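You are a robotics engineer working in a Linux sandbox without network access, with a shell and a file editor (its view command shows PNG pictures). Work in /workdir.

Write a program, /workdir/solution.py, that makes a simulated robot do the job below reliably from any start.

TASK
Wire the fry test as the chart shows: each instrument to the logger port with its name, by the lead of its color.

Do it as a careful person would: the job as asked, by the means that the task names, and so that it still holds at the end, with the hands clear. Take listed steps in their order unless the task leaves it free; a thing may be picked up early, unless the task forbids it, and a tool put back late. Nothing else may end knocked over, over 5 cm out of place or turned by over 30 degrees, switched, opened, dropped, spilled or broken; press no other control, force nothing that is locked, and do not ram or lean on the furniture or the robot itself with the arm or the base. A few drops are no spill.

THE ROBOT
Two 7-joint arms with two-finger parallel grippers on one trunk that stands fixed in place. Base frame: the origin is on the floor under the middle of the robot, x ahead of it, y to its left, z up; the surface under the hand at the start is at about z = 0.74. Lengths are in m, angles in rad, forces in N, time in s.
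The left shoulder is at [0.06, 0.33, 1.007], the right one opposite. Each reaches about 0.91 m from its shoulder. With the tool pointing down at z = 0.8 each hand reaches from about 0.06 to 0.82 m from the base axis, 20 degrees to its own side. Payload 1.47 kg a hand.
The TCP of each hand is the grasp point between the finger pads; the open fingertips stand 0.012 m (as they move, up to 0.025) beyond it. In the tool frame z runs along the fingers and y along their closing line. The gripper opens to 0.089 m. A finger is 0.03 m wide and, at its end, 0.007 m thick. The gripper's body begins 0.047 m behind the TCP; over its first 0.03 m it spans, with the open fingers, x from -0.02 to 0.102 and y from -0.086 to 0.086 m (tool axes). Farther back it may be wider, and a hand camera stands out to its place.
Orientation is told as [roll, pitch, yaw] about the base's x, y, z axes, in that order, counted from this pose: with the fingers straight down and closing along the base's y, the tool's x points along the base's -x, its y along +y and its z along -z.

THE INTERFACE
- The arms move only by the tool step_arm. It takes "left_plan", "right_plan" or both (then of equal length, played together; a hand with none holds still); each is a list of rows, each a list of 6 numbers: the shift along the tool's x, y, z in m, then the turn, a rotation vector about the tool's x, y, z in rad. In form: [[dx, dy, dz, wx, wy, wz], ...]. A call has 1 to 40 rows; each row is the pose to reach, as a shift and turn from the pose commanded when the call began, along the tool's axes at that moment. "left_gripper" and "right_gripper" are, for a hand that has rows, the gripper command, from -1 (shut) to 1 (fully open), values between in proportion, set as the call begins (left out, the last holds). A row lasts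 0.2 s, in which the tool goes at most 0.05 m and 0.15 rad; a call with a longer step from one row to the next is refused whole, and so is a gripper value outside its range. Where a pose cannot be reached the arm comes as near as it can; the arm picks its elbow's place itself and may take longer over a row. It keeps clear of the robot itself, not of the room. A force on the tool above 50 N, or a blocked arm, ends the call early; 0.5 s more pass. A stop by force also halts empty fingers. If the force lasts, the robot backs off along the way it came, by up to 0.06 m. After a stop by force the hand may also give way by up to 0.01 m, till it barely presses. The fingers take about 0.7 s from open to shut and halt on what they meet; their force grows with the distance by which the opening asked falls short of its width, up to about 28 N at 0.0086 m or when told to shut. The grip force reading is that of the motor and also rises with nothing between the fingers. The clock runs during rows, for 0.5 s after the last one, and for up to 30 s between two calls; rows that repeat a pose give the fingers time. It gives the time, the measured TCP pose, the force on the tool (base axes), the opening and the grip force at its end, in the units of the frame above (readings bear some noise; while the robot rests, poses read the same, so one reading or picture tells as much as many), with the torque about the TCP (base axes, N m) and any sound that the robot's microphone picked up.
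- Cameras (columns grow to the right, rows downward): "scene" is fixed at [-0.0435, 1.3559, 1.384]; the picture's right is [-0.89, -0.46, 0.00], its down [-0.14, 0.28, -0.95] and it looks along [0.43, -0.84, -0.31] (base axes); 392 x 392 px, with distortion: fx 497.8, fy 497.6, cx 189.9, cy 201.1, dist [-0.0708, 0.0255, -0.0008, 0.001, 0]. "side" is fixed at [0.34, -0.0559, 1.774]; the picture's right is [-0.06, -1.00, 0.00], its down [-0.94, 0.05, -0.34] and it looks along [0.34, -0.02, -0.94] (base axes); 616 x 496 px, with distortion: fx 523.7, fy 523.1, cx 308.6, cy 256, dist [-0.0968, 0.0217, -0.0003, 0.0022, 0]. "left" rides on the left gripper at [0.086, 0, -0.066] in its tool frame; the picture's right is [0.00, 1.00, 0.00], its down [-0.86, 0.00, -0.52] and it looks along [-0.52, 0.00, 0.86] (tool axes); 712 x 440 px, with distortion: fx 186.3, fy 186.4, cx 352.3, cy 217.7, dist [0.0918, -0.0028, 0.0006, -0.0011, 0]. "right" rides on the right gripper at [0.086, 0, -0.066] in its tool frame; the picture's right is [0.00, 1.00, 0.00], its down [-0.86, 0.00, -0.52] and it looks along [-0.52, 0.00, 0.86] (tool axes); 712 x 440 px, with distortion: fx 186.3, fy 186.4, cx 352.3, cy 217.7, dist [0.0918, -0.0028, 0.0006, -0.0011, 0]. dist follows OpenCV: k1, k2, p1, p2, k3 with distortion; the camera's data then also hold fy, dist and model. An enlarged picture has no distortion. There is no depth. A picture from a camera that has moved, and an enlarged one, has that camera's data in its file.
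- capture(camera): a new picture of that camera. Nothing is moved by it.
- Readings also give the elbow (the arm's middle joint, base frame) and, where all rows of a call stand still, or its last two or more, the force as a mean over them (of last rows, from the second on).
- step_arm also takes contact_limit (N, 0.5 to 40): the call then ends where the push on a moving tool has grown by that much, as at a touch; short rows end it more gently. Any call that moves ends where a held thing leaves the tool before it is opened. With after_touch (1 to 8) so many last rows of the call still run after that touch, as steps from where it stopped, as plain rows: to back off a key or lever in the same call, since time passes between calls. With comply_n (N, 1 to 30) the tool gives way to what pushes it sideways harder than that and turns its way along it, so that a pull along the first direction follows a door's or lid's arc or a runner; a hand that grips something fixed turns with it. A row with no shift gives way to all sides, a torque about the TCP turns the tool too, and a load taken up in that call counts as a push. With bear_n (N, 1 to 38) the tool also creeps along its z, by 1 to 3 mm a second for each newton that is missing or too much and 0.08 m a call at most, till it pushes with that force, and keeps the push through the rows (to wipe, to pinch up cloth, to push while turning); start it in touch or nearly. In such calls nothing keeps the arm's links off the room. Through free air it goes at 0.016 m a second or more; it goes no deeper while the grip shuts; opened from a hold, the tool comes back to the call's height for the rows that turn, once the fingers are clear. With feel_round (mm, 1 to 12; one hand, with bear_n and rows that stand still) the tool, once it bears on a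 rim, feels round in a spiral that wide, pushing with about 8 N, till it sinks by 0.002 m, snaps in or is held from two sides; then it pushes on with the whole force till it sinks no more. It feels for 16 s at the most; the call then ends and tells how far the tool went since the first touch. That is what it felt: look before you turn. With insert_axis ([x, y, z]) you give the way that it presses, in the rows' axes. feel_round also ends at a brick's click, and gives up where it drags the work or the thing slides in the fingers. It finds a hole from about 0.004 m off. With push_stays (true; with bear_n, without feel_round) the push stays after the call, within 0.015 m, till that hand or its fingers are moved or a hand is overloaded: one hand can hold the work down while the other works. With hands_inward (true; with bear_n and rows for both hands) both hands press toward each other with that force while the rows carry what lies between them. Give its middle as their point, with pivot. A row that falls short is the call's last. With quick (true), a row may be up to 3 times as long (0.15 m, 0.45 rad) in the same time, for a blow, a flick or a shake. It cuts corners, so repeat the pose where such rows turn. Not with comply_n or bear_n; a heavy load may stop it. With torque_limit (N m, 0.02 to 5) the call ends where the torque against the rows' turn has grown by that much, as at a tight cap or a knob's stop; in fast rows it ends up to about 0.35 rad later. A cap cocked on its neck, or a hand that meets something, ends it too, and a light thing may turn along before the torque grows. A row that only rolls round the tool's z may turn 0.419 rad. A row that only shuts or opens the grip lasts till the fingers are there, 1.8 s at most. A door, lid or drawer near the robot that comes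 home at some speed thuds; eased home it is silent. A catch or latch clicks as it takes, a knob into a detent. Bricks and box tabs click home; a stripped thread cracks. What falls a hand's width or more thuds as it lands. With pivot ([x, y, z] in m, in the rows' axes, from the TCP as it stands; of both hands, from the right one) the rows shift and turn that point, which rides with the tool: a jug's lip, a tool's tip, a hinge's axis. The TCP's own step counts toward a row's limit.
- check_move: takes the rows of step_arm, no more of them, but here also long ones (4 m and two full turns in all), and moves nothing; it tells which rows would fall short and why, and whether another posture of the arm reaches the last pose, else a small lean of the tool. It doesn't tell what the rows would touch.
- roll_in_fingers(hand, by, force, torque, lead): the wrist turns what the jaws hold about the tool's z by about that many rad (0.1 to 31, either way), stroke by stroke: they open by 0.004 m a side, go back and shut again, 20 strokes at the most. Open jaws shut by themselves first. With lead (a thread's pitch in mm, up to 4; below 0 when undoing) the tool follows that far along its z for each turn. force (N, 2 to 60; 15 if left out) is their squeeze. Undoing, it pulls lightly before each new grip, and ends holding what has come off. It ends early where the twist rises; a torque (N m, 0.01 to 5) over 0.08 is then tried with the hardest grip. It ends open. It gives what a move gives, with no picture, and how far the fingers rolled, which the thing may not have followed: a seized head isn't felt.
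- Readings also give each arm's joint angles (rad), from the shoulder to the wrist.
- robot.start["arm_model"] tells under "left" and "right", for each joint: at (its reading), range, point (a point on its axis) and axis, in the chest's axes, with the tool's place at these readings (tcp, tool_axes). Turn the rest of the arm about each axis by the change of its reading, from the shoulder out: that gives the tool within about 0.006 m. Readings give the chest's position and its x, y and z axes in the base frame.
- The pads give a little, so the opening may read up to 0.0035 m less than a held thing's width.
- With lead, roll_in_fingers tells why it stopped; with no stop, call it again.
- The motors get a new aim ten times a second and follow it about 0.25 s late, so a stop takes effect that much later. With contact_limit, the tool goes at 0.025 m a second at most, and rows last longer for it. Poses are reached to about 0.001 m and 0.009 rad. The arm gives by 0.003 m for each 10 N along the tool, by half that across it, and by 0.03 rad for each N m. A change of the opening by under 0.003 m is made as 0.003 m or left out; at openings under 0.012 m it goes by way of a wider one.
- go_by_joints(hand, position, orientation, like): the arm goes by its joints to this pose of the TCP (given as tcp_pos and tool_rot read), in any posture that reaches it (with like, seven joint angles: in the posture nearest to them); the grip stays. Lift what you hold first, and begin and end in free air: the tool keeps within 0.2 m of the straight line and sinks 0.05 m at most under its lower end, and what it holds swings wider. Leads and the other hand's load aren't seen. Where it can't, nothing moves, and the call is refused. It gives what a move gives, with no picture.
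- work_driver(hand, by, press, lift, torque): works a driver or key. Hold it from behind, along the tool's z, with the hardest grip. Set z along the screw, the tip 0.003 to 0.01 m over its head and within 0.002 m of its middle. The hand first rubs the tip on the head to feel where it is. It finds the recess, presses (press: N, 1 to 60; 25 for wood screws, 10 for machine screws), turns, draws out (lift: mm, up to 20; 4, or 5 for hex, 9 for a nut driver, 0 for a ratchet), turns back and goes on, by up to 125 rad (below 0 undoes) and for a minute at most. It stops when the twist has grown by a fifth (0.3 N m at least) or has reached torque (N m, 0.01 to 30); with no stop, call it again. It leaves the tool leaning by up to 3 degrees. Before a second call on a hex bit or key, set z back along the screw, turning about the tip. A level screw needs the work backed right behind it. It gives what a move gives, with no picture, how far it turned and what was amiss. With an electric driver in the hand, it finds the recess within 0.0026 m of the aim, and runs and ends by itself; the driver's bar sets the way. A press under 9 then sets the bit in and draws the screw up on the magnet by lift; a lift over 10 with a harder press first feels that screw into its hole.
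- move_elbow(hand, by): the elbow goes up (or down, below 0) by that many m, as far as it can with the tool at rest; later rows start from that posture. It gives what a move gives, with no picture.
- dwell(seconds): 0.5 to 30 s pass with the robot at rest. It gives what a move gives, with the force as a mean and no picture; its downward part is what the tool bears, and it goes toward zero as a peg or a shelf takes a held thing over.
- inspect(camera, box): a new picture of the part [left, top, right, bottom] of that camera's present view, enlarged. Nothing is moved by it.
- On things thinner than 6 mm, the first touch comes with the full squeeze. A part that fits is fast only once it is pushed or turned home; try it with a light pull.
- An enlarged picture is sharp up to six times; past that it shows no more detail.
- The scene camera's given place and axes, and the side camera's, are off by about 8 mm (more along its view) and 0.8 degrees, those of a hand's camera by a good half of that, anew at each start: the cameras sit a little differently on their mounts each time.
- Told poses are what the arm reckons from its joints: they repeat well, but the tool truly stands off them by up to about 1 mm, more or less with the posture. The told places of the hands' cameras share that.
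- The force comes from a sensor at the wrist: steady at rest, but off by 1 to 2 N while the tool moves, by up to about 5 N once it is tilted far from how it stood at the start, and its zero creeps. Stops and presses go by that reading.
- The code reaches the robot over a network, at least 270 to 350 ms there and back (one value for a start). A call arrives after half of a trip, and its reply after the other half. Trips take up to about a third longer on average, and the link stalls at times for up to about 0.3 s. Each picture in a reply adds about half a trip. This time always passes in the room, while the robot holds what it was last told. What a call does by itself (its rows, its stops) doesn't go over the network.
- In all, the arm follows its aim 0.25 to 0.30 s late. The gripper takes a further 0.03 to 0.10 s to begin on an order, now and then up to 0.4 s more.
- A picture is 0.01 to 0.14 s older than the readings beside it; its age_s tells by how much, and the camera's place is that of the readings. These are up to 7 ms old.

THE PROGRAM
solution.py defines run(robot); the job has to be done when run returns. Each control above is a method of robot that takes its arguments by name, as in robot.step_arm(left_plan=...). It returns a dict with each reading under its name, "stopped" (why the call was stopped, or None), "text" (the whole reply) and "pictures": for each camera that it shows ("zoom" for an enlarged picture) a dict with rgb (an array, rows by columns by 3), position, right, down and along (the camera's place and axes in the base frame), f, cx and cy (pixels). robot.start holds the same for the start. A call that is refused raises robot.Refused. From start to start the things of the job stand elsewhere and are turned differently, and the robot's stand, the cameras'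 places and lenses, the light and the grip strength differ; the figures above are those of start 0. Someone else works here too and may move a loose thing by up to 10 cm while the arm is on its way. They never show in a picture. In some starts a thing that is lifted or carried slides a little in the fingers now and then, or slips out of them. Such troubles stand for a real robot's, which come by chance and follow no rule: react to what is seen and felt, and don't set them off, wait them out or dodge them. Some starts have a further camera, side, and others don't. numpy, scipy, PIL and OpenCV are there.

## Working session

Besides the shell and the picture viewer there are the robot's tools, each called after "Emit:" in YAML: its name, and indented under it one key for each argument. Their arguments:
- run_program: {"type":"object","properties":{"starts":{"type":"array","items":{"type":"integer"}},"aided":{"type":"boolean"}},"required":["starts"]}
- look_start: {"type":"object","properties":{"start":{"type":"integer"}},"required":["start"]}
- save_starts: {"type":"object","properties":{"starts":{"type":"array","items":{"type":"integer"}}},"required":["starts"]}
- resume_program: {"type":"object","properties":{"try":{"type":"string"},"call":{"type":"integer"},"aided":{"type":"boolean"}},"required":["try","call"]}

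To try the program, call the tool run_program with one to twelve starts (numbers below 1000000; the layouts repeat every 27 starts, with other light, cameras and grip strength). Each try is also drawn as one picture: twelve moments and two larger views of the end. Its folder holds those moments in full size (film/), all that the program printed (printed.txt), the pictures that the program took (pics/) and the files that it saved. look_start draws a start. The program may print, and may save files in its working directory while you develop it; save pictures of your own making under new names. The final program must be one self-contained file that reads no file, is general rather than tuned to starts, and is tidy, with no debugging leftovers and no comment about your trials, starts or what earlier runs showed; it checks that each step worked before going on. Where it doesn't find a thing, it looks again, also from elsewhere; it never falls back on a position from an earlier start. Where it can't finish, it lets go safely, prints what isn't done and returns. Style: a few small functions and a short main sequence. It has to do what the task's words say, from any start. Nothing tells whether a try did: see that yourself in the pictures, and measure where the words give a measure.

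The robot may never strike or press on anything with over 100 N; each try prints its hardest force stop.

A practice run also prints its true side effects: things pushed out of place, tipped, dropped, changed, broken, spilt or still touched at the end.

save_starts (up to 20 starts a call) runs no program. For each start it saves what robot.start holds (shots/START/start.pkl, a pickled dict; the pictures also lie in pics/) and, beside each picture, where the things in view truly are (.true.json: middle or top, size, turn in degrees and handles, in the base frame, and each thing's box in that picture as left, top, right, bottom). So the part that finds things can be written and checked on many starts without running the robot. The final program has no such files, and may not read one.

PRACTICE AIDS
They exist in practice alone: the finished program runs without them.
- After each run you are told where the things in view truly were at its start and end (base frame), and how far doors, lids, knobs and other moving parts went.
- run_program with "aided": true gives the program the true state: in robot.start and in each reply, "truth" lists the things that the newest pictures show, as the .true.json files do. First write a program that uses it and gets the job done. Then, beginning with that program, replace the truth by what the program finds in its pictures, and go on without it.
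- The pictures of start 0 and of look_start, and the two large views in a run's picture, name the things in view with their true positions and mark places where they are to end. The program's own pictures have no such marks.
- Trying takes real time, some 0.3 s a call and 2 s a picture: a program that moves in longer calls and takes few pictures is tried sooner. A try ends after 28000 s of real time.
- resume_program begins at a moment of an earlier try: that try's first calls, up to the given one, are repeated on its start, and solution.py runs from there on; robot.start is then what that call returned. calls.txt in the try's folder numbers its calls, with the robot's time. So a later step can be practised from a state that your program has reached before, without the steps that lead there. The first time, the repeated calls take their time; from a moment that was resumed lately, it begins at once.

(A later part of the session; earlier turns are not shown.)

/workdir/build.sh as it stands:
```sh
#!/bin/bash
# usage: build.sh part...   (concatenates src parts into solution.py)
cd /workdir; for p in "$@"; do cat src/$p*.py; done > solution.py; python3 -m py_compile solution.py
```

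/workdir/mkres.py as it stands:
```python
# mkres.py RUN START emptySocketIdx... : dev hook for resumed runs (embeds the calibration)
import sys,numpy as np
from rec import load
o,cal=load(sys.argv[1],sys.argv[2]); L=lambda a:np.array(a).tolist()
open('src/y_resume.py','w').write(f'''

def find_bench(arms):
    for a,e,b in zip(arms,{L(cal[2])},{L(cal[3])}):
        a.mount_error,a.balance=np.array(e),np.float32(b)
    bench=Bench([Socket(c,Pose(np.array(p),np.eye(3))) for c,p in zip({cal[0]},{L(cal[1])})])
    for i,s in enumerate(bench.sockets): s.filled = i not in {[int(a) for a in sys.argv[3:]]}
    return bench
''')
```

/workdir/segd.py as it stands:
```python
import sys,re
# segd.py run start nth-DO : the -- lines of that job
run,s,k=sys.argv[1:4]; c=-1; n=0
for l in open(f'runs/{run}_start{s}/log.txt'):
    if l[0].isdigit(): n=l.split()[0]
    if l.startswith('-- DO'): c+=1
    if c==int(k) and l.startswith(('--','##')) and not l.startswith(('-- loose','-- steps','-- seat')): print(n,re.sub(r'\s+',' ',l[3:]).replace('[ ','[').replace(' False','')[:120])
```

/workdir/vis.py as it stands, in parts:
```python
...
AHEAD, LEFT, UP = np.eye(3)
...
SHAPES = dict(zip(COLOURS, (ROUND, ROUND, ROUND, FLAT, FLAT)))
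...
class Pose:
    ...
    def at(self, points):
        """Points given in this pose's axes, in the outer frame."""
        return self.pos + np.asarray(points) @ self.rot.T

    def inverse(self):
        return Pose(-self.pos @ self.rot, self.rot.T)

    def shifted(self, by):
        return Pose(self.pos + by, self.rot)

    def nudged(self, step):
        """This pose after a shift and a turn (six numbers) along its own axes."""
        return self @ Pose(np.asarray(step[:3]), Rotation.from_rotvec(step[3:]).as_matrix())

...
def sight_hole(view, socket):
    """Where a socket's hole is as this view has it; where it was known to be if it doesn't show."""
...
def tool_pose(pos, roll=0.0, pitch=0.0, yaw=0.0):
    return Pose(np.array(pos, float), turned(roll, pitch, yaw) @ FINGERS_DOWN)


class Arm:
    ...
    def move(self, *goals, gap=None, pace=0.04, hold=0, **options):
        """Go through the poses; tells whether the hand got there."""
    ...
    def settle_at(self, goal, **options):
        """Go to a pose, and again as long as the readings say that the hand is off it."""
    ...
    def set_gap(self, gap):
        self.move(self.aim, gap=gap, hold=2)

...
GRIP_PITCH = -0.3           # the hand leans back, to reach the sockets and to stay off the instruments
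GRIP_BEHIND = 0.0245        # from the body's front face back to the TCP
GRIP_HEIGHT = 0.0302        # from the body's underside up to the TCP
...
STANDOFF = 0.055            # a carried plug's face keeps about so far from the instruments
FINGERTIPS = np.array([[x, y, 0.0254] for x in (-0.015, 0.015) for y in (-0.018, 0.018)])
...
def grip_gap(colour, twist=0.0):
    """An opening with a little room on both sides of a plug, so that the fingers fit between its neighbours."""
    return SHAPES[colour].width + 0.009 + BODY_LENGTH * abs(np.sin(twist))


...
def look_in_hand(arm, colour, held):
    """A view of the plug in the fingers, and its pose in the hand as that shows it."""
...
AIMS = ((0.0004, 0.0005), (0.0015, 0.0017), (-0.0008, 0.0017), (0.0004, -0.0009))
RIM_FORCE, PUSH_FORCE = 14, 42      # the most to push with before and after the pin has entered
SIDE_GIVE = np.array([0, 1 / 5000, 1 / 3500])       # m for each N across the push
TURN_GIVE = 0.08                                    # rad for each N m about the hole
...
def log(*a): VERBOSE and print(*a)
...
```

View /workdir/v/a.png

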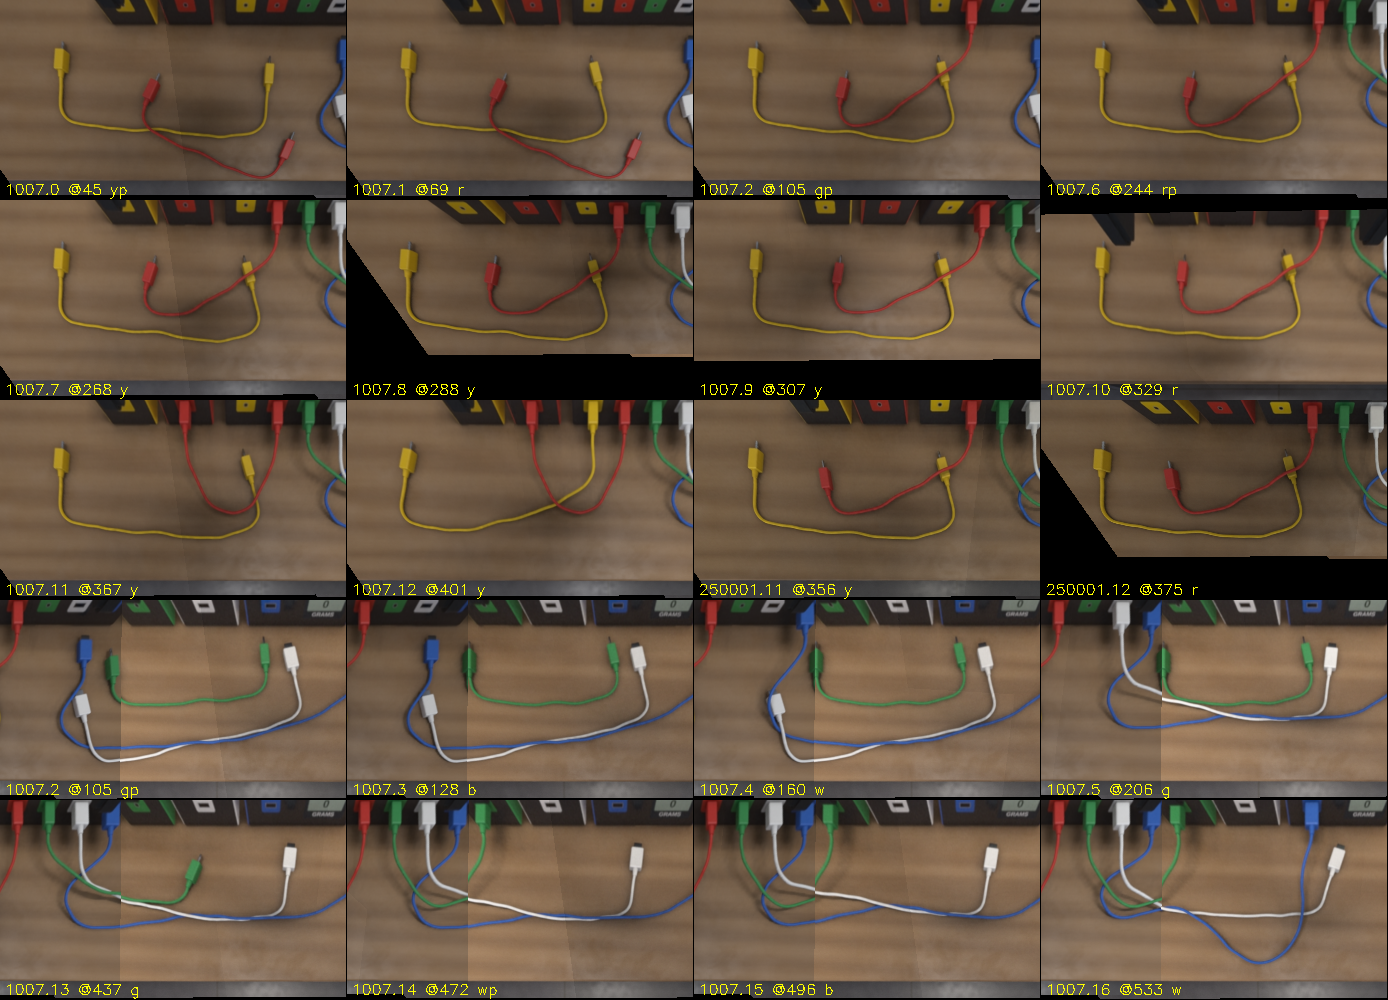

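```bash
cd /workdir && cat > mkexp.py <<'E'
# mkexp.py RUN START colour arm socket_y : push experiment from a moment with the plug held at the waiting pose
import sys,subprocess
run,s,col,arm,y=sys.argv[1:6]
subprocess.run(['python3','mkres.py',run,s])
open('src/y_resume.py','a').write(f'''
COL,ARM,SY={col!r},{arm!r},{y}
'''+'''
def push_x(arm, held, socket, mode):
    pin, hole = SHAPES[socket.colour].pin, socket.pose.at([0.004, 0, 0])
    clicks, rest_force, rest_torque, straight = arm.clicks, arm.force, arm.torque, arm.pose.rot
    force, moment, out, F = np.zeros(3), np.zeros(3), np.inf, []
    for step in [0.007] + [0.0025] * 20:
        clicked, was_out = arm.clicks > clicks, out
        turn = dict(none=np.zeros(3), give=np.clip(moment * TURN_GIVE, -0.02, 0.02)).get(mode, Rotation.from_matrix(straight @ arm.pose.rot.T).as_rotvec() * 0.8)
        ff = UP * 0.0006 * (mode == "servoff" and step < .005)
        moved = arm.move(Pose(hole + AHEAD * step + force * SIDE_GIVE + ff, Rotation.from_rotvec(turn).as_matrix()) @ arm.aim.shifted(-hole), pace=0.001, hold=2)
        force = arm.force - rest_force
        out = socket.pose.pos[0] - (arm.pose @ held).pos[0]
        if not clicked: F.append(np.r_[force, (pin - out) * 1e3, np.degrees(Rotation.from_matrix(arm.pose.rot @ straight.T).as_rotvec())])
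        on_rim = out > pin - 0.0012 and was_out - out < 0.0005
        at_panel = arm.pose.at(FINGERTIPS)[:, 0].max() > socket.pose.pos[0]
        if clicked or at_panel or not moved or -force[0] > (RIM_FORCE if on_rim else 38):
            break
    arm.move(arm.pose, pace=0.003)
    F = np.array(F); k = F[:, 0].argmin()
    return arm.clicks > clicks, F, k

def wire(arms, bench):
    arm = [a for a in arms if a.name == ARM][0]
    socket = min((s for s in bench.sockets if s.colour == COL), key=lambda s: abs(s.pose.pos[1] - SY))
    nominal = tool_pose([-GRIP_BEHIND, 0, GRIP_HEIGHT - SHAPES[COL].height / 2], pitch=GRIP_PITCH).inverse()
    held = nominal
    for off in ((0, 0, 0), (.0004, -.0004, 0), (-.0004, .0004, 0), (0, 0, .02), (0, 0, -.02)):
        for mode in MODES:
            arm.move(socket.pose.shifted(AHEAD * -STANDOFF) @ held.inverse(), pace=0.01, hold=2)
            view, held = look_in_hand(arm, COL, held)
            hole = sight_hole(view, socket)
            home = hole.shifted([0, (AIMS[0][0] + off[0]) * arm.side, AIMS[0][1] + off[1]]).nudged([0, 0, 0, 0, off[2], 0]) @ held.inverse()
            before = home.shifted(AHEAD * -(SHAPES[COL].pin + 0.003))
            arm.move(before, pace=0.005); arm.settle_at(before)
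            ok, F, k = push_x(arm, held, socket, mode)
            log("EXP", mode, off, ok, "peak", F[k].round(1), "end", F[-1, 3].round(1))
            if F[-1, 3] > 4:
                arm.set_gap(grip_gap(COL)); held = nominal
                out = 0 if ok else SHAPES[COL].pin - F[-1, 3] * 1e-3
                arm.settle_at(hole.shifted(AHEAD * -max(out, 0)) @ held.inverse()); arm.set_gap(0)
            arm.move(arm.aim.shifted(AHEAD * -0.035), pace=0.002, hold=2)
    for s in bench.sockets: s.filled = True
    arm.move = lambda *a, **k: None
MODES = '''+repr(sys.argv[6].split(','))+'\n')
subprocess.run('./build.sh a_ b_ c_ d_ e_ f_ g_ h_ i_ j_ y_ z_',shell=True)
E
python3 mkexp.py 015 3312 blue right -0.064 servo,none,servoff,give; grep -n "g36" /dev/null; python3 segd.py 015 999331 7 | head -7
```

```text
270 DO green [0.6458 -0.123 0.7469] plug [0.7154 -0.045 0.777 ] 0.0 right 
273 look [0.4 -0.5 0.5 -0.1 -2. -1. ] 1.0 
275 look [0.1 0. -0.2 0. -0.2 -0.1] 1.0 
279 down [-0.2 0.4 -0.5 -0.3 0.1 -0.2] [-1.3 0.2 -0.2] 
283 slid [3. -0.5 -0.6 0.6 -2.6 0.2] 1.0 
283 in hand [-0. -0.4 0.6 0.5 -0.2 -0. ] 1.0 
283 hole [0. 0.294 -0.1965] 
```

Emit:
resume_program:
  try: "015_start3312"
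  call: 222

```text
start 3312: the program ran to its end; ended at 1115 s after 368 calls; force stops 0; side effects: lead scale a is still touched; picture: runs/016_start3312/film.png
truly, at the start (base frame, m): yellow lead middle [0.579, 0.208, 0.743]; yellow plug middle [0.675, 0.36, 0.746], turned -88.0 degrees; yellow plug middle [0.657, 0.05, 0.746], turned -93.0 degrees; red lead middle [0.569, 0.167, 0.744]; red plug middle [0.664, 0.238, 0.746], turned -120.0 degrees; red plug middle [0.575, 0.046, 0.746], turned -112.0 degrees; green lead middle [0.609, -0.196, 0.743]; green plug middle [0.654, -0.078, 0.746], turned -85.0 degrees; green plug middle [0.672, -0.307, 0.746], turned -85.0 degrees; white lead middle [0.537, -0.211, 0.743]; white plug middle [0.59, -0.04, 0.746], turned -80.0 degrees; white plug middle [0.642, -0.356, 0.745], turned -80.0 degrees; blue lead middle [0.542, -0.229, 0.743]; blue plug middle [0.664, -0.013, 0.745], turned -88.0 degrees; blue plug middle [0.637, -0.43, 0.745], turned -90.0 degrees
truly, at the end (base frame, m): yellow lead middle [0.589, 0.183, 0.757]; yellow plug middle [0.703, 0.27, 0.776], turned -90.0 degrees; yellow plug middle [0.703, 0.104, 0.776], turned -90.0 degrees; red lead middle [0.621, 0.121, 0.764]; red plug middle [0.703, 0.185, 0.776], turned -91.0 degrees; red plug middle [0.703, 0.062, 0.776], turned -89.0 degrees; green lead middle [0.608, -0.215, 0.743]; green plug middle [0.662, -0.103, 0.746], turned -90.0 degrees; green plug middle [0.673, -0.309, 0.746], turned -70.0 degrees; white lead middle [0.545, -0.213, 0.743]; white plug middle [0.617, -0.065, 0.746], turned -99.0 degrees; white plug middle [0.642, -0.356, 0.745], turned -80.0 degrees; blue lead middle [0.54, -0.246, 0.747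]; blue plug middle [0.666, -0.064, 0.776], turned -90.0 degrees; blue plug middle [0.637, -0.431, 0.745], turned -83.0 degrees; wiring chart middle [0.988, 0.048, 0.873], turned -79.0 degrees
```

```bash
cd /workdir && grep -E "EXP|Traceback|Error" runs/016_start3312/log.txt | sed 's/  */ /g' | sort -s -k3,3 | cut -c8-130
```

```text
give (0, 0, 0) True peak [-35.2 -3.4 5. 5.4 -0.3 2.8 0.1] end 9.7
give (0.0004, -0.0004, 0) True peak [-22.3 -2. 4.5 4.8 -0.3 1.8 0.1] end 9.2
give (-0.0004, 0.0004, 0) True peak [-20.2 -2. 3.4 5. -0.1 1.5 0.2] end 9.4
give (0, 0, 0.02) True peak [-31. -3.4 5. 5.1 -0.3 2.4 0.2] end 9.1
give (0, 0, -0.02) True peak [-22.5 -3. 3.8 4.8 -0.6 1.4 0.2] end 9.2
none (0, 0, 0) True peak [-21.7 -2.1 3.8 4.5 -0.6 1.7 0.2] end 8.6
none (0.0004, -0.0004, 0) True peak [-22.5 -2.6 5. 5. 0.1 1.6 0.2] end 9.1
none (-0.0004, 0.0004, 0) True peak [-17.8 -2.1 3.2 4.7 -0. 1.5 -0.2] end 8.8
none (0, 0, 0.02) True peak [-38. -1.9 0.6 16.6 -0.4 2.9 -0. ] end 16.6
none (0, 0, -0.02) True peak [-25. -2.7 4.5 5.5 -0.3 1.9 0.2] end 9.7
servo (0, 0, 0) True peak [-24.2 -3.2 3.9 5.8 0.1 0.3 0.3] end 10.0
servo (0.0004, -0.0004, 0) True peak [-21.8 -1.8 3.5 4.8 -0.2 -0.1 0.2] end 8.8
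servo (-0.0004, 0.0004, 0) True peak [-19. -2.8 4.1 4.6 -0.1 0.6 0.1] end 8.1
servo (0, 0, 0.02) True peak [-24.7 -3.5 3.9 8.6 -0.1 0.4 0. ] end 12.6
servo (0, 0, -0.02) True peak [-21.7 -2.5 3.6 5.2 -0.1 0.2 0. ] end 9.7
servoff (0, 0, 0) True peak [-19.7 -1.4 1.7 5.3 0. 0.2 0.3] end 9.8
servoff (0.0004, -0.0004, 0) True peak [-19.1 -1.5 1.4 5. 0. 0.1 0.1] end 9.3
servoff (-0.0004, 0.0004, 0) True peak [-21.7 -3.6 2.1 4.8 0. 0.6 -0.1] end 9.3
servoff (0, 0, 0.02) True peak [-23.3 -2.5 2.4 6.1 0.2 0.1 0.3] end 10.1
servoff (0, 0, -0.02) True peak [-20.9 -2.1 2.1 4.6 -0.2 0.7 -0.1] end 9.3
```

```bash
cd /workdir && ls && wc -l src/* && cat build.sh ed.py && cat src/a_* src/b_* src/d_*
```

```text
__pycache__
ba0.py
build.sh
col.py
ed.py
kin.py
lg.sh
lib0.py
meas.py
mkexp.py
mkres.py
mkvis.sh
mos.py
old
picks.py
pics
rec.py
runs
seg.sh
segd.py
shots
show.py
sm.py
solution.py
src
start0
t_cases.py
t_det.py
t_dim.py
t_fit.py
t_hand.py
t_inh.py
t_inh2.py
t_inh3.py
t_inh4.py
t_inh5.py
t_inh6.py
t_lean.py
t_mask.py
t_pk.py
t_pk2.py
t_plan.py
t_push.py
t_replay.py
t_sock.py
t_tab.py
t_tq.py
v
vis.py
   69 src/a_head.py
   59 src/b_view.py
  109 src/c_sockets.py
   89 src/d_arm.py
  195 src/e_plugs.py
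   48 src/f_look.py
  117 src/g_hand.py
   55 src/h_insert.py
  142 src/i_plan.py
   93 src/j_main.py
   54 src/y_resume.py
   46 src/z_debug.py
 1076 total
#!/bin/bash
# usage: build.sh part...   (concatenates src parts into solution.py)
cd /workdir; for p in "$@"; do cat src/$p*.py; done > solution.py; python3 -m py_compile solution.py
def sub(path, a, b):
    path='/workdir/src/'+path
    import glob; path=glob.glob(path+'*')[0]
    s=open(path).read(); assert s.count(a)==1,(path,a,s.count(a)); open(path,'w').write(s.replace(a,b))
"""Wire the fry test: both plugs of each lead go into the two sockets of its colour."""
from dataclasses import dataclass, replace
from itertools import product

import cv2
import numpy as np
from scipy import ndimage
from scipy.optimize import least_squares
from scipy.spatial.transform import Rotation

COLOURS = ("yellow", "red", "green", "white", "blue")
WOOD_RGB = np.array([130.0, 105.0, 82.0])   # the table top under neutral light
TABLE_HEIGHT = 0.74                         # roughly; the sockets tell it better
AHEAD, LEFT, UP = np.eye(3)

# Plugs and sockets (m). A plug's axes are: along its pin, to its side, up.
BODY_LENGTH, BODY_EDGE, CONE_LENGTH, CORD_RADIUS = 0.030, 0.002, 0.010, 0.002
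PATCH_SIZE, SOCKET_HEIGHT = (0.026, 0.022), 0.0358


@dataclass(frozen=True)
class Shape:
    width: float
    height: float
    pin: float
    hole: tuple


ROUND, FLAT = Shape(0.013, 0.013, 0.014, (0.005, 0.005)), Shape(0.018, 0.011, 0.009, (0.0135, 0.006))
SHAPES = dict(zip(COLOURS, (ROUND, ROUND, ROUND, FLAT, FLAT)))


# ------------------------------------------------------------------ geometry

def turned(roll=0.0, pitch=0.0, yaw=0.0):
    return Rotation.from_euler("xyz", [roll, pitch, yaw]).as_matrix()


@dataclass
class Pose:
    pos: np.ndarray
    rot: np.ndarray

    def __matmul__(self, other):
        return Pose(self.at(other.pos), self.rot @ other.rot)

    def at(self, points):
        """Points given in this pose's axes, in the outer frame."""
        return self.pos + np.asarray(points) @ self.rot.T

    def inverse(self):
        return Pose(-self.pos @ self.rot, self.rot.T)

    def shifted(self, by):
        return Pose(self.pos + by, self.rot)

    def nudged(self, step):
        """This pose after a shift and a turn (six numbers) along its own axes."""
        return self @ Pose(np.asarray(step[:3]), Rotation.from_rotvec(step[3:]).as_matrix())

    def step_to(self, other):
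        step = self.inverse() @ other
        return np.r_[step.pos, Rotation.from_matrix(step.rot).as_rotvec()]

    @property
    def yaw(self):
        return np.arctan2(self.rot[1, 0], self.rot[0, 0])


# ------------------------------------------------------------------ pictures

def told_camera(picture):
    axes = np.array([picture["right"], picture["down"], picture["along"]]).T
    return Pose(np.array(picture["position"]), Rotation.from_matrix(axes).as_matrix())


class View:
    """An enlarged (so undistorted) picture of a hand's camera, its colours balanced."""

    def __init__(self, picture, arm):
        self.arm = arm
        self.told = told_camera(picture)
        self.f = picture["f"]
        self.centre = np.array([picture["cx"], picture["cy"]])
        self.rgb = cv2.GaussianBlur(picture["rgb"].astype(np.float32), (0, 0), 0.7) * arm.balance
        self.camera = self.told.nudged(arm.mount_error)

    def project(self, points, camera=None):
        seen = (camera or self.camera).inverse().at(points)
        return seen[..., :2] / seen[..., 2:] * self.f + self.centre

    def on_plane(self, pixels, point, normal):
        flat = (np.atleast_2d(pixels) - self.centre) / self.f
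        rays = np.c_[flat, np.ones(len(flat))] @ self.camera.rot.T
        return self.camera.pos + rays * ((point - self.camera.pos) @ normal / (rays @ normal))[:, None]

    def scale(self, point):
        """Pixels to the metre at that point."""
        return self.f / self.camera.inverse().at(point)[2]

    def shows(self, pixels):
        return np.all((pixels > 2) & (pixels < np.array(self.rgb.shape[1::-1]) - 3), axis=-1)

    def sample(self, pixels):
        pixels = pixels.astype(np.float32)
        return cv2.remap(self.rgb, pixels[..., 0], pixels[..., 1], cv2.INTER_LINEAR, borderMode=cv2.BORDER_REPLICATE)


def colour_balance(pictures):
    """Gains that give the table top, which fills most of these pictures, its known hue."""
    wood = np.median(np.concatenate([p["rgb"].reshape(-1, 3) for p in pictures]), axis=0)
    gains = WOOD_RGB / wood
    return (gains / gains.mean()).astype(np.float32)


def colour_masks(rgb, white_level):
    hue, sat, val = cv2.split(cv2.cvtColor(rgb, cv2.COLOR_RGB2HSV))
    lit = val > 0.25 * white_level
    return {
        "yellow": lit & (hue > 37) & (hue < 66) & (sat > 0.55),
        "red": lit & ((hue < 12) | (hue > 335)) & (sat > 0.45),
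        "green": lit & (hue > 90) & (hue < 185) & (sat > 0.28),
        "blue": lit & (hue > 200) & (hue < 250) & (sat > 0.40),
        "white": (val > white_level) & (sat < 0.15),
        "wood": lit & (hue > 12) & (hue < 45) & (sat > 0.2) & (sat < 0.55),
    }


# ------------------------------------------------------------------ arms

FINGERS_DOWN = np.diag([-1.0, 1.0, -1.0])
HAND_CAMERA = Pose(np.array([0.0866, 0.0, -0.0667]), Rotation.from_euler("YZ", [-0.543, np.pi / 2]).as_matrix())
WIDE_OPEN = 0.089
POSTURE = [0.5, 0.2, -0.2, 1.8, 0.0, 1.2, -2.75]    # elbow up, wrist free to turn outward


def tool_pose(pos, roll=0.0, pitch=0.0, yaw=0.0):
    return Pose(np.array(pos, float), turned(roll, pitch, yaw) @ FINGERS_DOWN)


class Arm:
    def __init__(self, robot, name, side):
        self.robot, self.name, self.side = robot, name, side
        self.lookout = tool_pose([0.56, 0.22 * side, 0.97])
        self.aside = tool_pose([0.50, 0.45 * side, 0.99])
        self.mount_error, self.balance = np.zeros(6), np.ones(3, np.float32)
        self.lens, self.clicks = robot.start["pictures"][name], 0
        self.heed(robot.start)

    def heed(self, reply, aim=None):
        """Take in a reply. `aim` is the commanded pose, which the next rows count from."""
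        self.pose = tool_pose(reply[f"{self.name}_tcp_pos"], *reply[f"{self.name}_tool_rot"])
        self.gap = reply[f"{self.name}_finger_gap"]
        self.force = np.array(reply[f"{self.name}_contact_force"])
        self.torque = np.array(reply[f"{self.name}_wrist_torque"])
        self.clicks += "snap" in str(reply.get("heard"))
        self.aim = aim or self.pose
        if np.linalg.norm(self.force) < 2.5:    # unloaded, the hand stands where it is commanded
            self.aim = self.aim.nudged(self.aim.step_to(self.pose) / 2)

    def rows(self, goals, pace=0.04):
        """Rows that lead in straight lines through the given poses."""
        rows, start = [], self.aim
        for goal in goals:
            step = start.step_to(goal)
            count = int(max(np.linalg.norm(step[:3]) / pace, np.linalg.norm(step[3:]) / 0.13)) + 1
            rows += [self.aim.step_to(start.nudged(step * k / count)).tolist() for k in range(1, count + 1)]
            start = goal
        return rows

    def move(self, *goals, gap=None, pace=0.04, hold=0, **options):
        """Go through the poses; tells whether the hand got there."""
        rows = self.rows(goals, pace)
        options[f"{self.name}_plan"] = rows + rows[-1:] * hold
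        if gap is not None:
            options[f"{self.name}_gripper"] = 2 * gap / WIDE_OPEN - 1
        reply = self.robot.step_arm(**options)
        arrived = not reply["stopped"] and not any("out of reach" in key for key in reply)
        self.heed(reply, goals[-1] if arrived and "bear_n" not in options else None)
        return arrived

    def settle_at(self, goal, **options):
        """Go to a pose, and again as long as the readings say that the hand is off it."""
        for _ in range(4):
            if not self.move(goal, hold=2, **options):
                return False
            if np.linalg.norm(self.pose.pos - goal.pos) < 0.0007:
                break
        return True

    def set_gap(self, gap):
        self.move(self.aim, gap=gap, hold=2)

    def reaches(self, *goals):
        rows = [self.aim.step_to(goal).tolist() for goal in goals]
        return not any("fall short" in key for key in self.robot.check_move(**{f"{self.name}_plan": rows}))

    def go_to_lookout(self):
        try:
            self.heed(self.robot.go_by_joints(hand=self.name, position=self.lookout.pos.tolist(),
                                              orientation=[0, 0, 0], like=POSTURE))
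        except self.robot.Refused:
            self.move(self.lookout)

    def picture(self, box):
        return self.robot.inspect(camera=self.name, box=[float(b) for b in box])["pictures"]["zoom"]

    def look_at(self, point, zoom):
        x, y, z = (self.pose @ HAND_CAMERA).nudged(self.mount_error).inverse().at(point)
        flat = np.array([x, y]) / z
        middle = [self.lens["cx"], self.lens["cy"]] + self.lens["f"] * flat * (1 + 0.09 * flat @ flat)
        size = np.array(self.lens["rgb"].shape[1::-1])
        half = size / zoom / 2
        middle = np.clip(middle, half, size - half)
        return View(self.picture(np.r_[middle - half, middle + half]), self)
```

```bash
cd /workdir && cat src/g_* src/h_*
```

```text
# ------------------------------------------------------------------ handling a plug

GRIP_PITCH = -0.3           # the hand leans back, to reach the sockets and to stay off the instruments
GRIP_BEHIND = 0.0245        # from the body's front face back to the TCP
GRIP_HEIGHT = 0.0302        # from the body's underside up to the TCP
MOST_TILT = 0.25            # a plug that is tilted by more is taken as if it lay level
FALSE_SLIDE = (-0.0015, 0.0048)     # a held plug's shaded edges can feign a slide along its pin by so much
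STANDOFF = 0.055            # a carried plug's face keeps about so far from the instruments
FINGERTIPS = np.array([[x, y, 0.0254] for x in (-0.015, 0.015) for y in (-0.018, 0.018)])
HAND_OUTLINE = np.r_[FINGERTIPS, [[x, y, z] for x, half, z in (
    (-0.015, 0.03, -0.01), (0.015, 0.03, -0.01), (-0.02, 0.05, -0.047), (0.02, 0.05, -0.047), (0.102, 0.025, -0.047))
    for y in (-half, half)]]


class Setback(Exception):
    """A step didn't work; the hand is to let go and the table is to be looked at anew."""


def grip_pose(plug, bench, twist):
    """The hand's pose to take a plug.

    Twisted a little, the closing fingers turn the plug to suit; by half a turn, they take it back to front.
    """
    lean = 1 if max(abs(twist), abs(plug.pose.yaw)) < np.pi / 2 else np.cos(plug.pose.yaw + twist)
    rise = GRIP_HEIGHT - SHAPES[plug.colour].height / 2
    about_middle = Pose(AHEAD * -BODY_LENGTH / 2, turned(yaw=twist))
    grip = plug.pose @ about_middle @ tool_pose([(BODY_LENGTH / 2 - GRIP_BEHIND) * lean, 0, rise], pitch=GRIP_PITCH * lean)
    return grip.shifted(UP * max(0, bench.top + 0.0012 - grip.at(FINGERTIPS)[:, 2].min()))


def grip_gap(colour, twist=0.0):
    """An opening with a little room on both sides of a plug, so that the fingers fit between its neighbours."""
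    return SHAPES[colour].width + 0.009 + BODY_LENGTH * abs(np.sin(twist))


def squared(held):
    """A plug's pose in the hand once the pads have centred it and turned it parallel to them."""
    axis = held.rot[:, 0] * [1, 0, 1] / np.hypot(held.rot[0, 0], held.rot[2, 0])
    side = LEFT * np.sign(held.rot[1, 1])
    middle = held.at(AHEAD * -BODY_LENGTH / 2) * [1, 0, 1]
    return Pose(middle + axis * BODY_LENGTH / 2, np.c_[axis, side, np.cross(axis, side)])


def close_in(arm, plug, bench, twist):
    """Bring the hand over a plug in two steps, with a look from each; tells how the plug lies."""
    views = []
    for back, height, reach in ((0.04, 0.08, 0.007), (0, 0.045, 0.004)):
        above = grip_pose(plug, bench, twist).nudged([-back, 0, -height, 0, 0, 0])
        arm.move(above, gap=grip_gap(plug.colour, twist), hold=1)
        views.append(arm.look_at(plug.middle, 4))
        seen = fit_lying(views, plug, reach)
        log("look", fmt(plug.pose.step_to(seen.pose)), round(seen.match, 2))
        plug = seen
        if plug.pose.rot[2, 2] < np.cos(MOST_TILT):
            plug = replace(plug, pose=lying_at(plug.middle, plug.pose.yaw))
        if plug.match < 0.5 or right_way_round(views[-1], plug) is not plug:
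            raise Setback("the plug isn't as it was seen")
    return plug


def pick(arm, plug, bench, twist, askew):
    """Take a plug, which may sit askew by so much between the pads; tells its pose in the hand."""
    plug = close_in(arm, plug, bench, twist)
    grip = grip_pose(plug, bench, twist)
    arm.settle_at(grip.nudged([0, 0, -0.045, 0, 0, 0]))
    arm.move(grip, pace=0.005, hold=1, contact_limit=5)
    log("down", fmt(grip.step_to(arm.pose)), arm.force)
    if np.linalg.norm(arm.pose.pos - grip.pos) > 0.005:
        raise Setback("something is in the fingers' way")
    arm.set_gap(0)
    if abs(arm.gap - SHAPES[plug.colour].width) > askew:
        raise Setback("the fingers haven't got the plug")
    return squared(arm.pose.inverse() @ plug.pose)


def carry(arm, goal, bench):
    """Lift the hand and bring it over the goal, well off the instruments and above the plugs in them."""
    lifted = arm.aim.nudged([0, 0, -0.015, 0, 0, 0])
    passes = any(socket.filled and (socket.pose.pos[1] - lifted.pos[1]) * (socket.pose.pos[1] - goal.pos[1]) < 0.002
                 for socket in bench.sockets)
    height = bench.top + SOCKET_HEIGHT + (0.046 if passes else 0.025)
    clear = Pose(np.r_[min(lifted.pos[0], max(goal.pos[0], bench.front - 0.07)), lifted.pos[1], height], lifted.rot)
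    if not arm.move(lifted, clear, goal.shifted(UP * (clear.pos[2] - goal.pos[2])), pace=0.02, contact_limit=10):
        raise Setback("the plug didn't come along")


def look_in_hand(arm, colour, held):
    """A view of the plug in the fingers, and its pose in the hand as that shows it."""
    guess = Plug(colour, arm.pose @ held, held=True)
    view = arm.look_at(guess.pose.at([-0.005, 0, 0]), 5)
    # Along the line of sight the picture tells little, so only a clear slide or tilt between the pads is believed.
    kept, slid = (fit_plug([view], guess, [along, 0.003, 0.004, 0.1, pitch, 0.02])
                  for along, pitch in ((0.0003, 0.01), (0.003, 0.1)))
    plain = FALSE_SLIDE[0] < guess.pose.step_to(slid.pose)[0] < FALSE_SLIDE[1] and slid.match < kept.match + 0.18
    seen = kept if plain else slid
    log("slid", fmt(guess.pose.step_to(slid.pose)), round(slid.match, 2))
    log("in hand", fmt(guess.pose.step_to(seen.pose)), round(seen.match, 2))
    if seen.match < 0.55 or arm.gap < SHAPES[colour].width - 0.002:
        raise Setback("the plug has slipped")
    return view, arm.pose.inverse() @ seen.pose


def lay_down(arm, bench):
    """Lower what the hand holds onto the table, in front of the instruments."""
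    arm.move(arm.aim.shifted(AHEAD * min(0, bench.front - 0.06 - arm.aim.pos[0])), pace=0.005, contact_limit=20)
    drop = arm.aim.at(FINGERTIPS)[:, 2].min() - bench.top - 0.0015
    arm.move(arm.aim.shifted(UP * -max(drop, 0)), pace=0.005, contact_limit=4)


def let_go(arm, gap, bench):
    """Open the fingers and draw them out, back and up."""
    arm.set_gap(gap)
    clear = arm.aim.nudged([0, 0, -0.045, 0, 0, 0])
    arm.move(clear, pace=0.015)
    arm.move(clear.shifted(UP * max(0, bench.top + 0.16 - clear.pos[2])))


# ------------------------------------------------------------------ plugging in

# Aims beside a hole's middle (outward, up), in the order in which they are tried. A pushing hand sags inward and down.
AIMS = ((0.0004, 0.0005), (0.0015, 0.0017), (-0.0008, 0.0017), (0.0004, -0.0009))
RIM_FORCE, PUSH_FORCE = 14, 42      # the most to push with before and after the pin has entered
SIDE_GIVE = np.array([0, 1 / 5000, 1 / 3500])       # m for each N across the push
TURN_GIVE = 0.08                                    # rad for each N m about the hole


def push_home(arm, held, socket):
    """Push the plug in by small steps, giving way to what would wedge it; tells whether it clicked."""
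    pin, hole = SHAPES[socket.colour].pin, socket.pose.at([0.004, 0, 0])
    clicks, rest_force, rest_torque = arm.clicks, arm.force, arm.torque
    force, moment, out = np.zeros(3), np.zeros(3), np.inf
    for step in [0.007] + [0.0025] * 20:
        clicked, was_out = arm.clicks > clicks, out
        give = Rotation.from_rotvec(np.clip(moment * TURN_GIVE, -0.02, 0.02)).as_matrix()
        moved = arm.move(Pose(hole + AHEAD * step + force * SIDE_GIVE, give) @ arm.aim.shifted(-hole), pace=0.001, hold=2)
        force = arm.force - rest_force
        moment = arm.torque - rest_torque + np.cross(arm.pose.pos - hole, force)
        out = socket.pose.pos[0] - (arm.pose @ held).pos[0]
        log("push", (((arm.pose @ held).pos - socket.pose.pos + AHEAD * pin) * 1e3).round(1), force, moment.round(2), arm.clicks > clicks and not clicked)
        on_rim = out > pin - 0.003 and was_out - out < 0.0005
        at_panel = arm.pose.at(FINGERTIPS)[:, 0].max() > socket.pose.pos[0]
        if clicked or at_panel or not moved or -force[0] > (RIM_FORCE if on_rim else PUSH_FORCE):
            break
    arm.move(arm.pose, pace=0.003)
    return arm.clicks > clicks


def plug_in(arm, held, socket, bench):
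    """Line the held plug up with the socket by sight, and push it home."""
    waiting = socket.pose.shifted(AHEAD * -STANDOFF)
    carry(arm, waiting @ held.inverse(), bench)
    for outward, up in AIMS:
        if not arm.move(waiting @ held.inverse(), pace=0.01, hold=2, contact_limit=20):
            raise Setback("the hand can't get in front of the socket")
        view, held = look_in_hand(arm, socket.colour, held)
        hole = sight_hole(view, socket)
        log("hole", (hole.pos - socket.pose.pos) * 1e3)
        home = hole.shifted([0, outward * arm.side, up]) @ held.inverse()
        if home.at(HAND_OUTLINE)[:, 0].max() > hole.pos[0]:
            raise Setback("the plug has shifted between the fingers")
        before = home.shifted(AHEAD * -(SHAPES[socket.colour].pin + 0.003))
        if not (arm.move(before, pace=0.005, contact_limit=10) and arm.settle_at(before)):
            raise Setback("something is in front of the socket")
        if push_home(arm, held, socket):
            return
        at_panel = arm.pose.at(FINGERTIPS)[:, 0].max() > hole.pos[0] - 0.001
        arm.move(arm.aim.shifted(AHEAD * -0.02), pace=0.003)
        if at_panel:
            raise Setback("the fingers reach the instrument before the plug is home")
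    raise Setback("the plug doesn't go in")
```

```bash
cd /workdir && cat src/i_* src/j_*
```

```text
# ------------------------------------------------------------------ what to do next

LEG = 0.10                  # from a plug's face, its cord runs straight back for about so far


@dataclass(eq=False)
class Job:
    plug: Plug
    socket: Socket
    far_end: Pose           # of the lead's other plug
    place: Pose = None      # where the plug is to be laid, if it is not yet to be plugged in

    @property
    def goal(self):
        return self.place or self.socket.pose


def ramp(value, none, full):
    return np.clip((value - none) / (full - none), 0, 1)


def open_jobs(table, bench):
    """Each loose plug with the socket on its own side of the lead."""
    jobs = []
    for colour in COLOURS:
        sockets = [socket for socket in bench.sockets if socket.colour == colour]
        empty = [socket for socket in sockets if not socket.filled]
        plugs = sorted(table.plugs(colour, len(empty)), key=lambda plug: plug.middle[1])
        if 0 < len(plugs) < len(empty) and plugs[0].middle[1] > table.places[table.masks[colour]][:, 1].mean():
            empty.reverse()
        for plug, socket in zip(plugs, empty):
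            far = [end for end in plugs + sockets + [socket] if end is not plug and end is not socket] or [socket]
            jobs.append(Job(plug, socket, far[0].pose))
    return jobs


def covering(job, goal, middle):
    """How surely (0 to 1) the cord would lie in the way of a grip at that place, with the job's plug at the goal.

    A lead that is stretched on the way may cut its corner.
    """
    stretch = np.linalg.norm(goal.pos - job.far_end.pos) - np.linalg.norm(job.plug.pose.pos - job.far_end.pos)
    bends = goal.at(np.outer([LEG, LEG * (1 - 0.5 * ramp(stretch, 0, 0.1))], -AHEAD))
    way = np.r_[np.linspace(goal.pos, bends[0], 20), np.linspace(bends, job.far_end.at([-LEG, 0, 0]), 50).reshape(-1, 3)]
    return ramp(np.linalg.norm((way - middle)[:, :2], axis=1).min(), 0.034, 0.024)


def crowding(pose, others, width):
    """How much (0 to 1) of other leads lies where the fingers would take a plug at that pose."""
    along, across, _ = abs(pose.inverse().at(others) + AHEAD * BODY_LENGTH / 2).T
    return ramp(np.sum((along < 0.016) * ramp(across - width / 2, 0.016, 0.004)), 0, 25)


def dragging(job, jobs, table):
    """The cost of moving a plug whose cord runs under another lead, most of all next to that one's loose plug."""
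    spot, over = table.crossing(job.plug)
    if not over:
        return 0
    travel = np.linalg.norm(job.goal.pos - job.plug.pose.pos)
    to_plug = min((np.linalg.norm(other.plug.middle - spot) for other in jobs if other.plug.colour == over), default=1)
    return ramp(np.linalg.norm(spot - job.plug.middle), 0.22, 0.08) * (
        min(travel, 0.08) * (20 + 60 * ramp(to_plug, 0.3, 0.15)) + 10 * ramp(travel, 0.03, 0.06) * ramp(to_plug, 0.09, 0.05))


def handling_cost(job, jobs, table):
    """What speaks against moving this plug now: other leads at it or on its cord, and earlier failures."""
    crowded = crowding(job.plug.pose, table.others(job.plug.colour), SHAPES[job.plug.colour].width)
    return 4 * crowded + dragging(job, jobs, table) + 3 * job.socket.setbacks


def turn_cost(job, bench):
    """The crowded ports in the middle of the row come first, beginning with the plugs that cross the fewest others."""
    centre = np.median([socket.pose.pos[1] for socket in bench.sockets])
    way_out = {socket: abs(socket.pose.pos[1] - centre) for socket in bench.sockets if socket.colour == job.plug.colour}
    inner = min(way_out, key=way_out.get)
    if job.socket is inner:
        return 60 * min(abs(inner.pose.pos[1] - job.plug.middle[1]), 0.12)
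    return 10 * way_out[job.socket] + (10 if inner.filled else 25)


def best_place(job, jobs, table, bench, making_way_for=None):
    """The cost of laying the job's plug elsewhere, straight and out of the others' way, and that job."""
    plug, others = job.plug, table.others(job.plug.colour)
    rivals = [other for other in jobs if other.plug.colour != plug.colour]
    at_ease = plug.middle - LEFT * 0.08 * np.sin(plug.pose.yaw)     # there the cord lets the plug lie straight

    def cost(middle):
        place, passed = lying_at(middle, 0), np.linspace(plug.middle, middle, 8)[2:]
        return (25 * np.linalg.norm(middle - at_ease) + 6 * crowding(place, others, SHAPES[plug.colour].width + 0.01)
                + 4 * np.any(np.linalg.norm((others[:, None] - passed)[..., :2], axis=2) < 0.006)
                + sum((12 if other is making_way_for else 1) * covering(other, other.socket.pose, middle)
                      + 4 * covering(job, place, other.plug.middle) for other in rivals)
                + sum(6 * ramp(abs(socket.pose.pos[1] - middle[1]), 0.036, 0.024) for socket in bench.sockets if socket.filled))

    height = bench.top + SHAPES[plug.colour].height / 2
    backs = (0.055, 0.075, 0.095, 0.115) if abs(plug.pose.yaw) < np.pi / 2 else (0.115, 0.135)
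    middle = min((np.array([bench.front - back, at_ease[1] + aside, height])
                  for back in backs for aside in np.arange(-0.072, 0.075, 0.006)), key=cost)
    job = replace(job, place=lying_at(middle, 0))
    return 2 + 4 * job.socket.shifts + handling_cost(job, jobs, table) + cost(middle), job


def ranked_steps(jobs, table, bench):
    """The possible next steps, best first: to plug a plug in, or first to move one that its cord would cover."""
    centre = np.median([socket.pose.pos[1] for socket in bench.sockets])
    steps = []
    for job in jobs:
        cost = handling_cost(job, jobs, table) + turn_cost(job, bench)
        covered = {other: max(0, covering(job, job.goal, other.plug.middle) - covering(job, job.plug.pose, other.plug.middle))
                   for other in jobs if other.plug.colour != job.plug.colour}
        steps.append((cost + 12 * sum(covered.values()), job))
        moves = [best_place(other, jobs, table, bench, job) for other, share in covered.items() if share > 0]
        if moves:
            steps.append((cost + sum(price for price, _ in moves), min(moves, key=lambda move: move[0])[1]))
    steps.sort(key=lambda step: step[0])
    log("steps", [(round(float(c), 1), j.plug.colour[0], round(float(j.socket.pose.pos[1] - centre), 2), "park" if j.place else "") for c, j in steps[:5]])
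    return [job for _, job in steps]


def ways_to_do(job):
    """The job with each twist of the grip, plainest first. A plug that is only laid down may keep part of its turn."""
    yaw = job.plug.pose.yaw
    if not job.place:
        return [(job, -np.sign(yaw) * twist) for twist in (0, 0.12, 0.24)]
    middle = job.place.at([-BODY_LENGTH / 2, 0, 0])
    return [(replace(job, place=lying_at(middle, kept * yaw)), -np.sign(yaw) * twist)
            for kept in (0, 0.3, 0.6) for twist in (0, 0.12, 0.24, 0.6, np.pi)]


def choose_grip(arms, job, bench):
    """The job as it can be done, with the arm and the twist for it; None if it can't."""
    arms = arms if job.goal.pos[1] + 0.3 * job.plug.middle[1] > 0 else arms[::-1]
    for (job, twist), arm in product(ways_to_do(job), arms):
        grip = grip_pose(job.plug, bench, twist)
        end = job.goal @ squared(grip.inverse() @ job.plug.pose).inverse()
        above = grip.nudged([-0.04, 0, -0.08, 0, 0, 0])
        swept = np.r_[grip.at(HAND_OUTLINE), end.shifted(AHEAD * -0.005).at(HAND_OUTLINE)]
        if not bench.touches(swept) and arm.reaches(above, grip, end):
            return job, arm, twist
    return None


# ------------------------------------------------------------------ the job

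ROUNDS = 32
SURVEY_SHIFTS = ((0, 0, 0), (0.06, -0.07, -0.02), (0.05, 0.12, -0.02), (-0.05, 0.05, 0))


def do(job, arm, twist, bench):
    """Take the job's plug, and plug it in or lay it down in its new place; tells whether that worked."""
    colour, setbacks = job.plug.colour, job.socket.setbacks
    try:
        held = pick(arm, job.plug, bench, twist, askew=0.008 if job.place else 0.002)
        try:
            if job.place:
                job.socket.shifts += 1
                carry(arm, job.place @ held.inverse(), bench)
            elif abs(job.plug.pose.pos[2] - job.socket.pose.pos[2]) < 0.005:
                job.socket.filled = push_home(arm, held, job.socket)
            else:
                plug_in(arm, held, job.socket, bench)
                job.socket.filled = True
        finally:
            if not job.socket.filled and arm.gap > 0.003:
                lay_down(arm, bench)
    except Setback as setback:
        job.socket.setbacks += 1
        print(f"{colour} lead: {setback}")
    let_go(arm, grip_gap(colour, twist), bench)
    return job.socket.setbacks == setbacks


def check_sockets(arms, sockets, bench):
    """Look closely at these sockets and note which are filled; gives jobs for plugs that are in, but not home."""
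    jobs = []
    for socket in sockets:
        arm, other = arms if socket.pose.pos[1] > 0 else arms[::-1]
        other.move(other.aside)
        target = socket.pose.at([-BODY_LENGTH / 2, 0, 0])
        arm.move(tool_pose(target + [-0.03, 0, 0.12]), gap=WIDE_OPEN, hold=1)
        plug = plug_in_socket(arm.look_at(target, 4), socket)
        socket.filled = plug is not None and plug.pose.pos[0] > socket.pose.pos[0] - 0.0025
        if plug and not socket.filled:
            jobs.append(Job(plug, socket, socket.pose))
    return jobs


def next_step(arms, bench, shift):
    """Look the table over and choose a job, with the arm and the twist for it."""
    for arm in arms:
        arm.go_to_lookout()
    table = TableMap(survey(arms, shift), bench)
    jobs = open_jobs(table, bench)
    log("loose", [(j.plug.colour[0], *j.plug.middle[:2].round(3).tolist(), round(np.degrees(j.plug.pose.yaw))) for j in jobs])
    for job in ranked_steps(jobs, table, bench):
        options = [job] if job.place else [job, best_place(job, jobs, table, bench)[1]]
        if job.socket.setbacks >= 2 * (job.socket.shifts + 1):      # a fresh place may help
            options.reverse()
        for option in options:
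            step = choose_grip(arms, option, bench)
            if step:
                return step
    return None


def wire(arms, bench):
    """Work till a close look at every socket shows its plug home, or the rounds are used up."""
    failures = 0
    for _ in range(ROUNDS):
        empty = [socket for socket in bench.sockets if not socket.filled]
        step = next_step(arms, bench, SURVEY_SHIFTS[failures % len(SURVEY_SHIFTS)]) if empty else None
        if not step:
            halfway = check_sockets(arms, empty or bench.sockets, bench)
            if not empty and all(socket.filled for socket in bench.sockets):
                return
            step = next(filter(None, (choose_grip(arms, job, bench) for job in halfway)), None)
        if step:
            job, arm, twist = step
            log("DO", job.plug.colour, job.plug.middle, "park" if job.place else "plug", job.goal.pos, twist, arm.name)
            other = arms[arm is arms[0]]
            other.move(other.aside)
        failures = 0 if step and do(job, arm, twist, bench) else failures + 1


def run(robot):
    arms = [Arm(robot, "left", 1), Arm(robot, "right", -1)]
    bench = find_bench(arms)
    if bench:
        wire(arms, bench)
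    for arm in arms:
        arm.move(arm.lookout, gap=WIDE_OPEN)
    for colour in COLOURS:
        seated = sum(socket.filled for socket in bench.sockets if socket.colour == colour) if bench else 0
        if seated < 2:
            print(f"Not done: {2 - seated} of the {colour} lead's two plugs not plugged in.")
```

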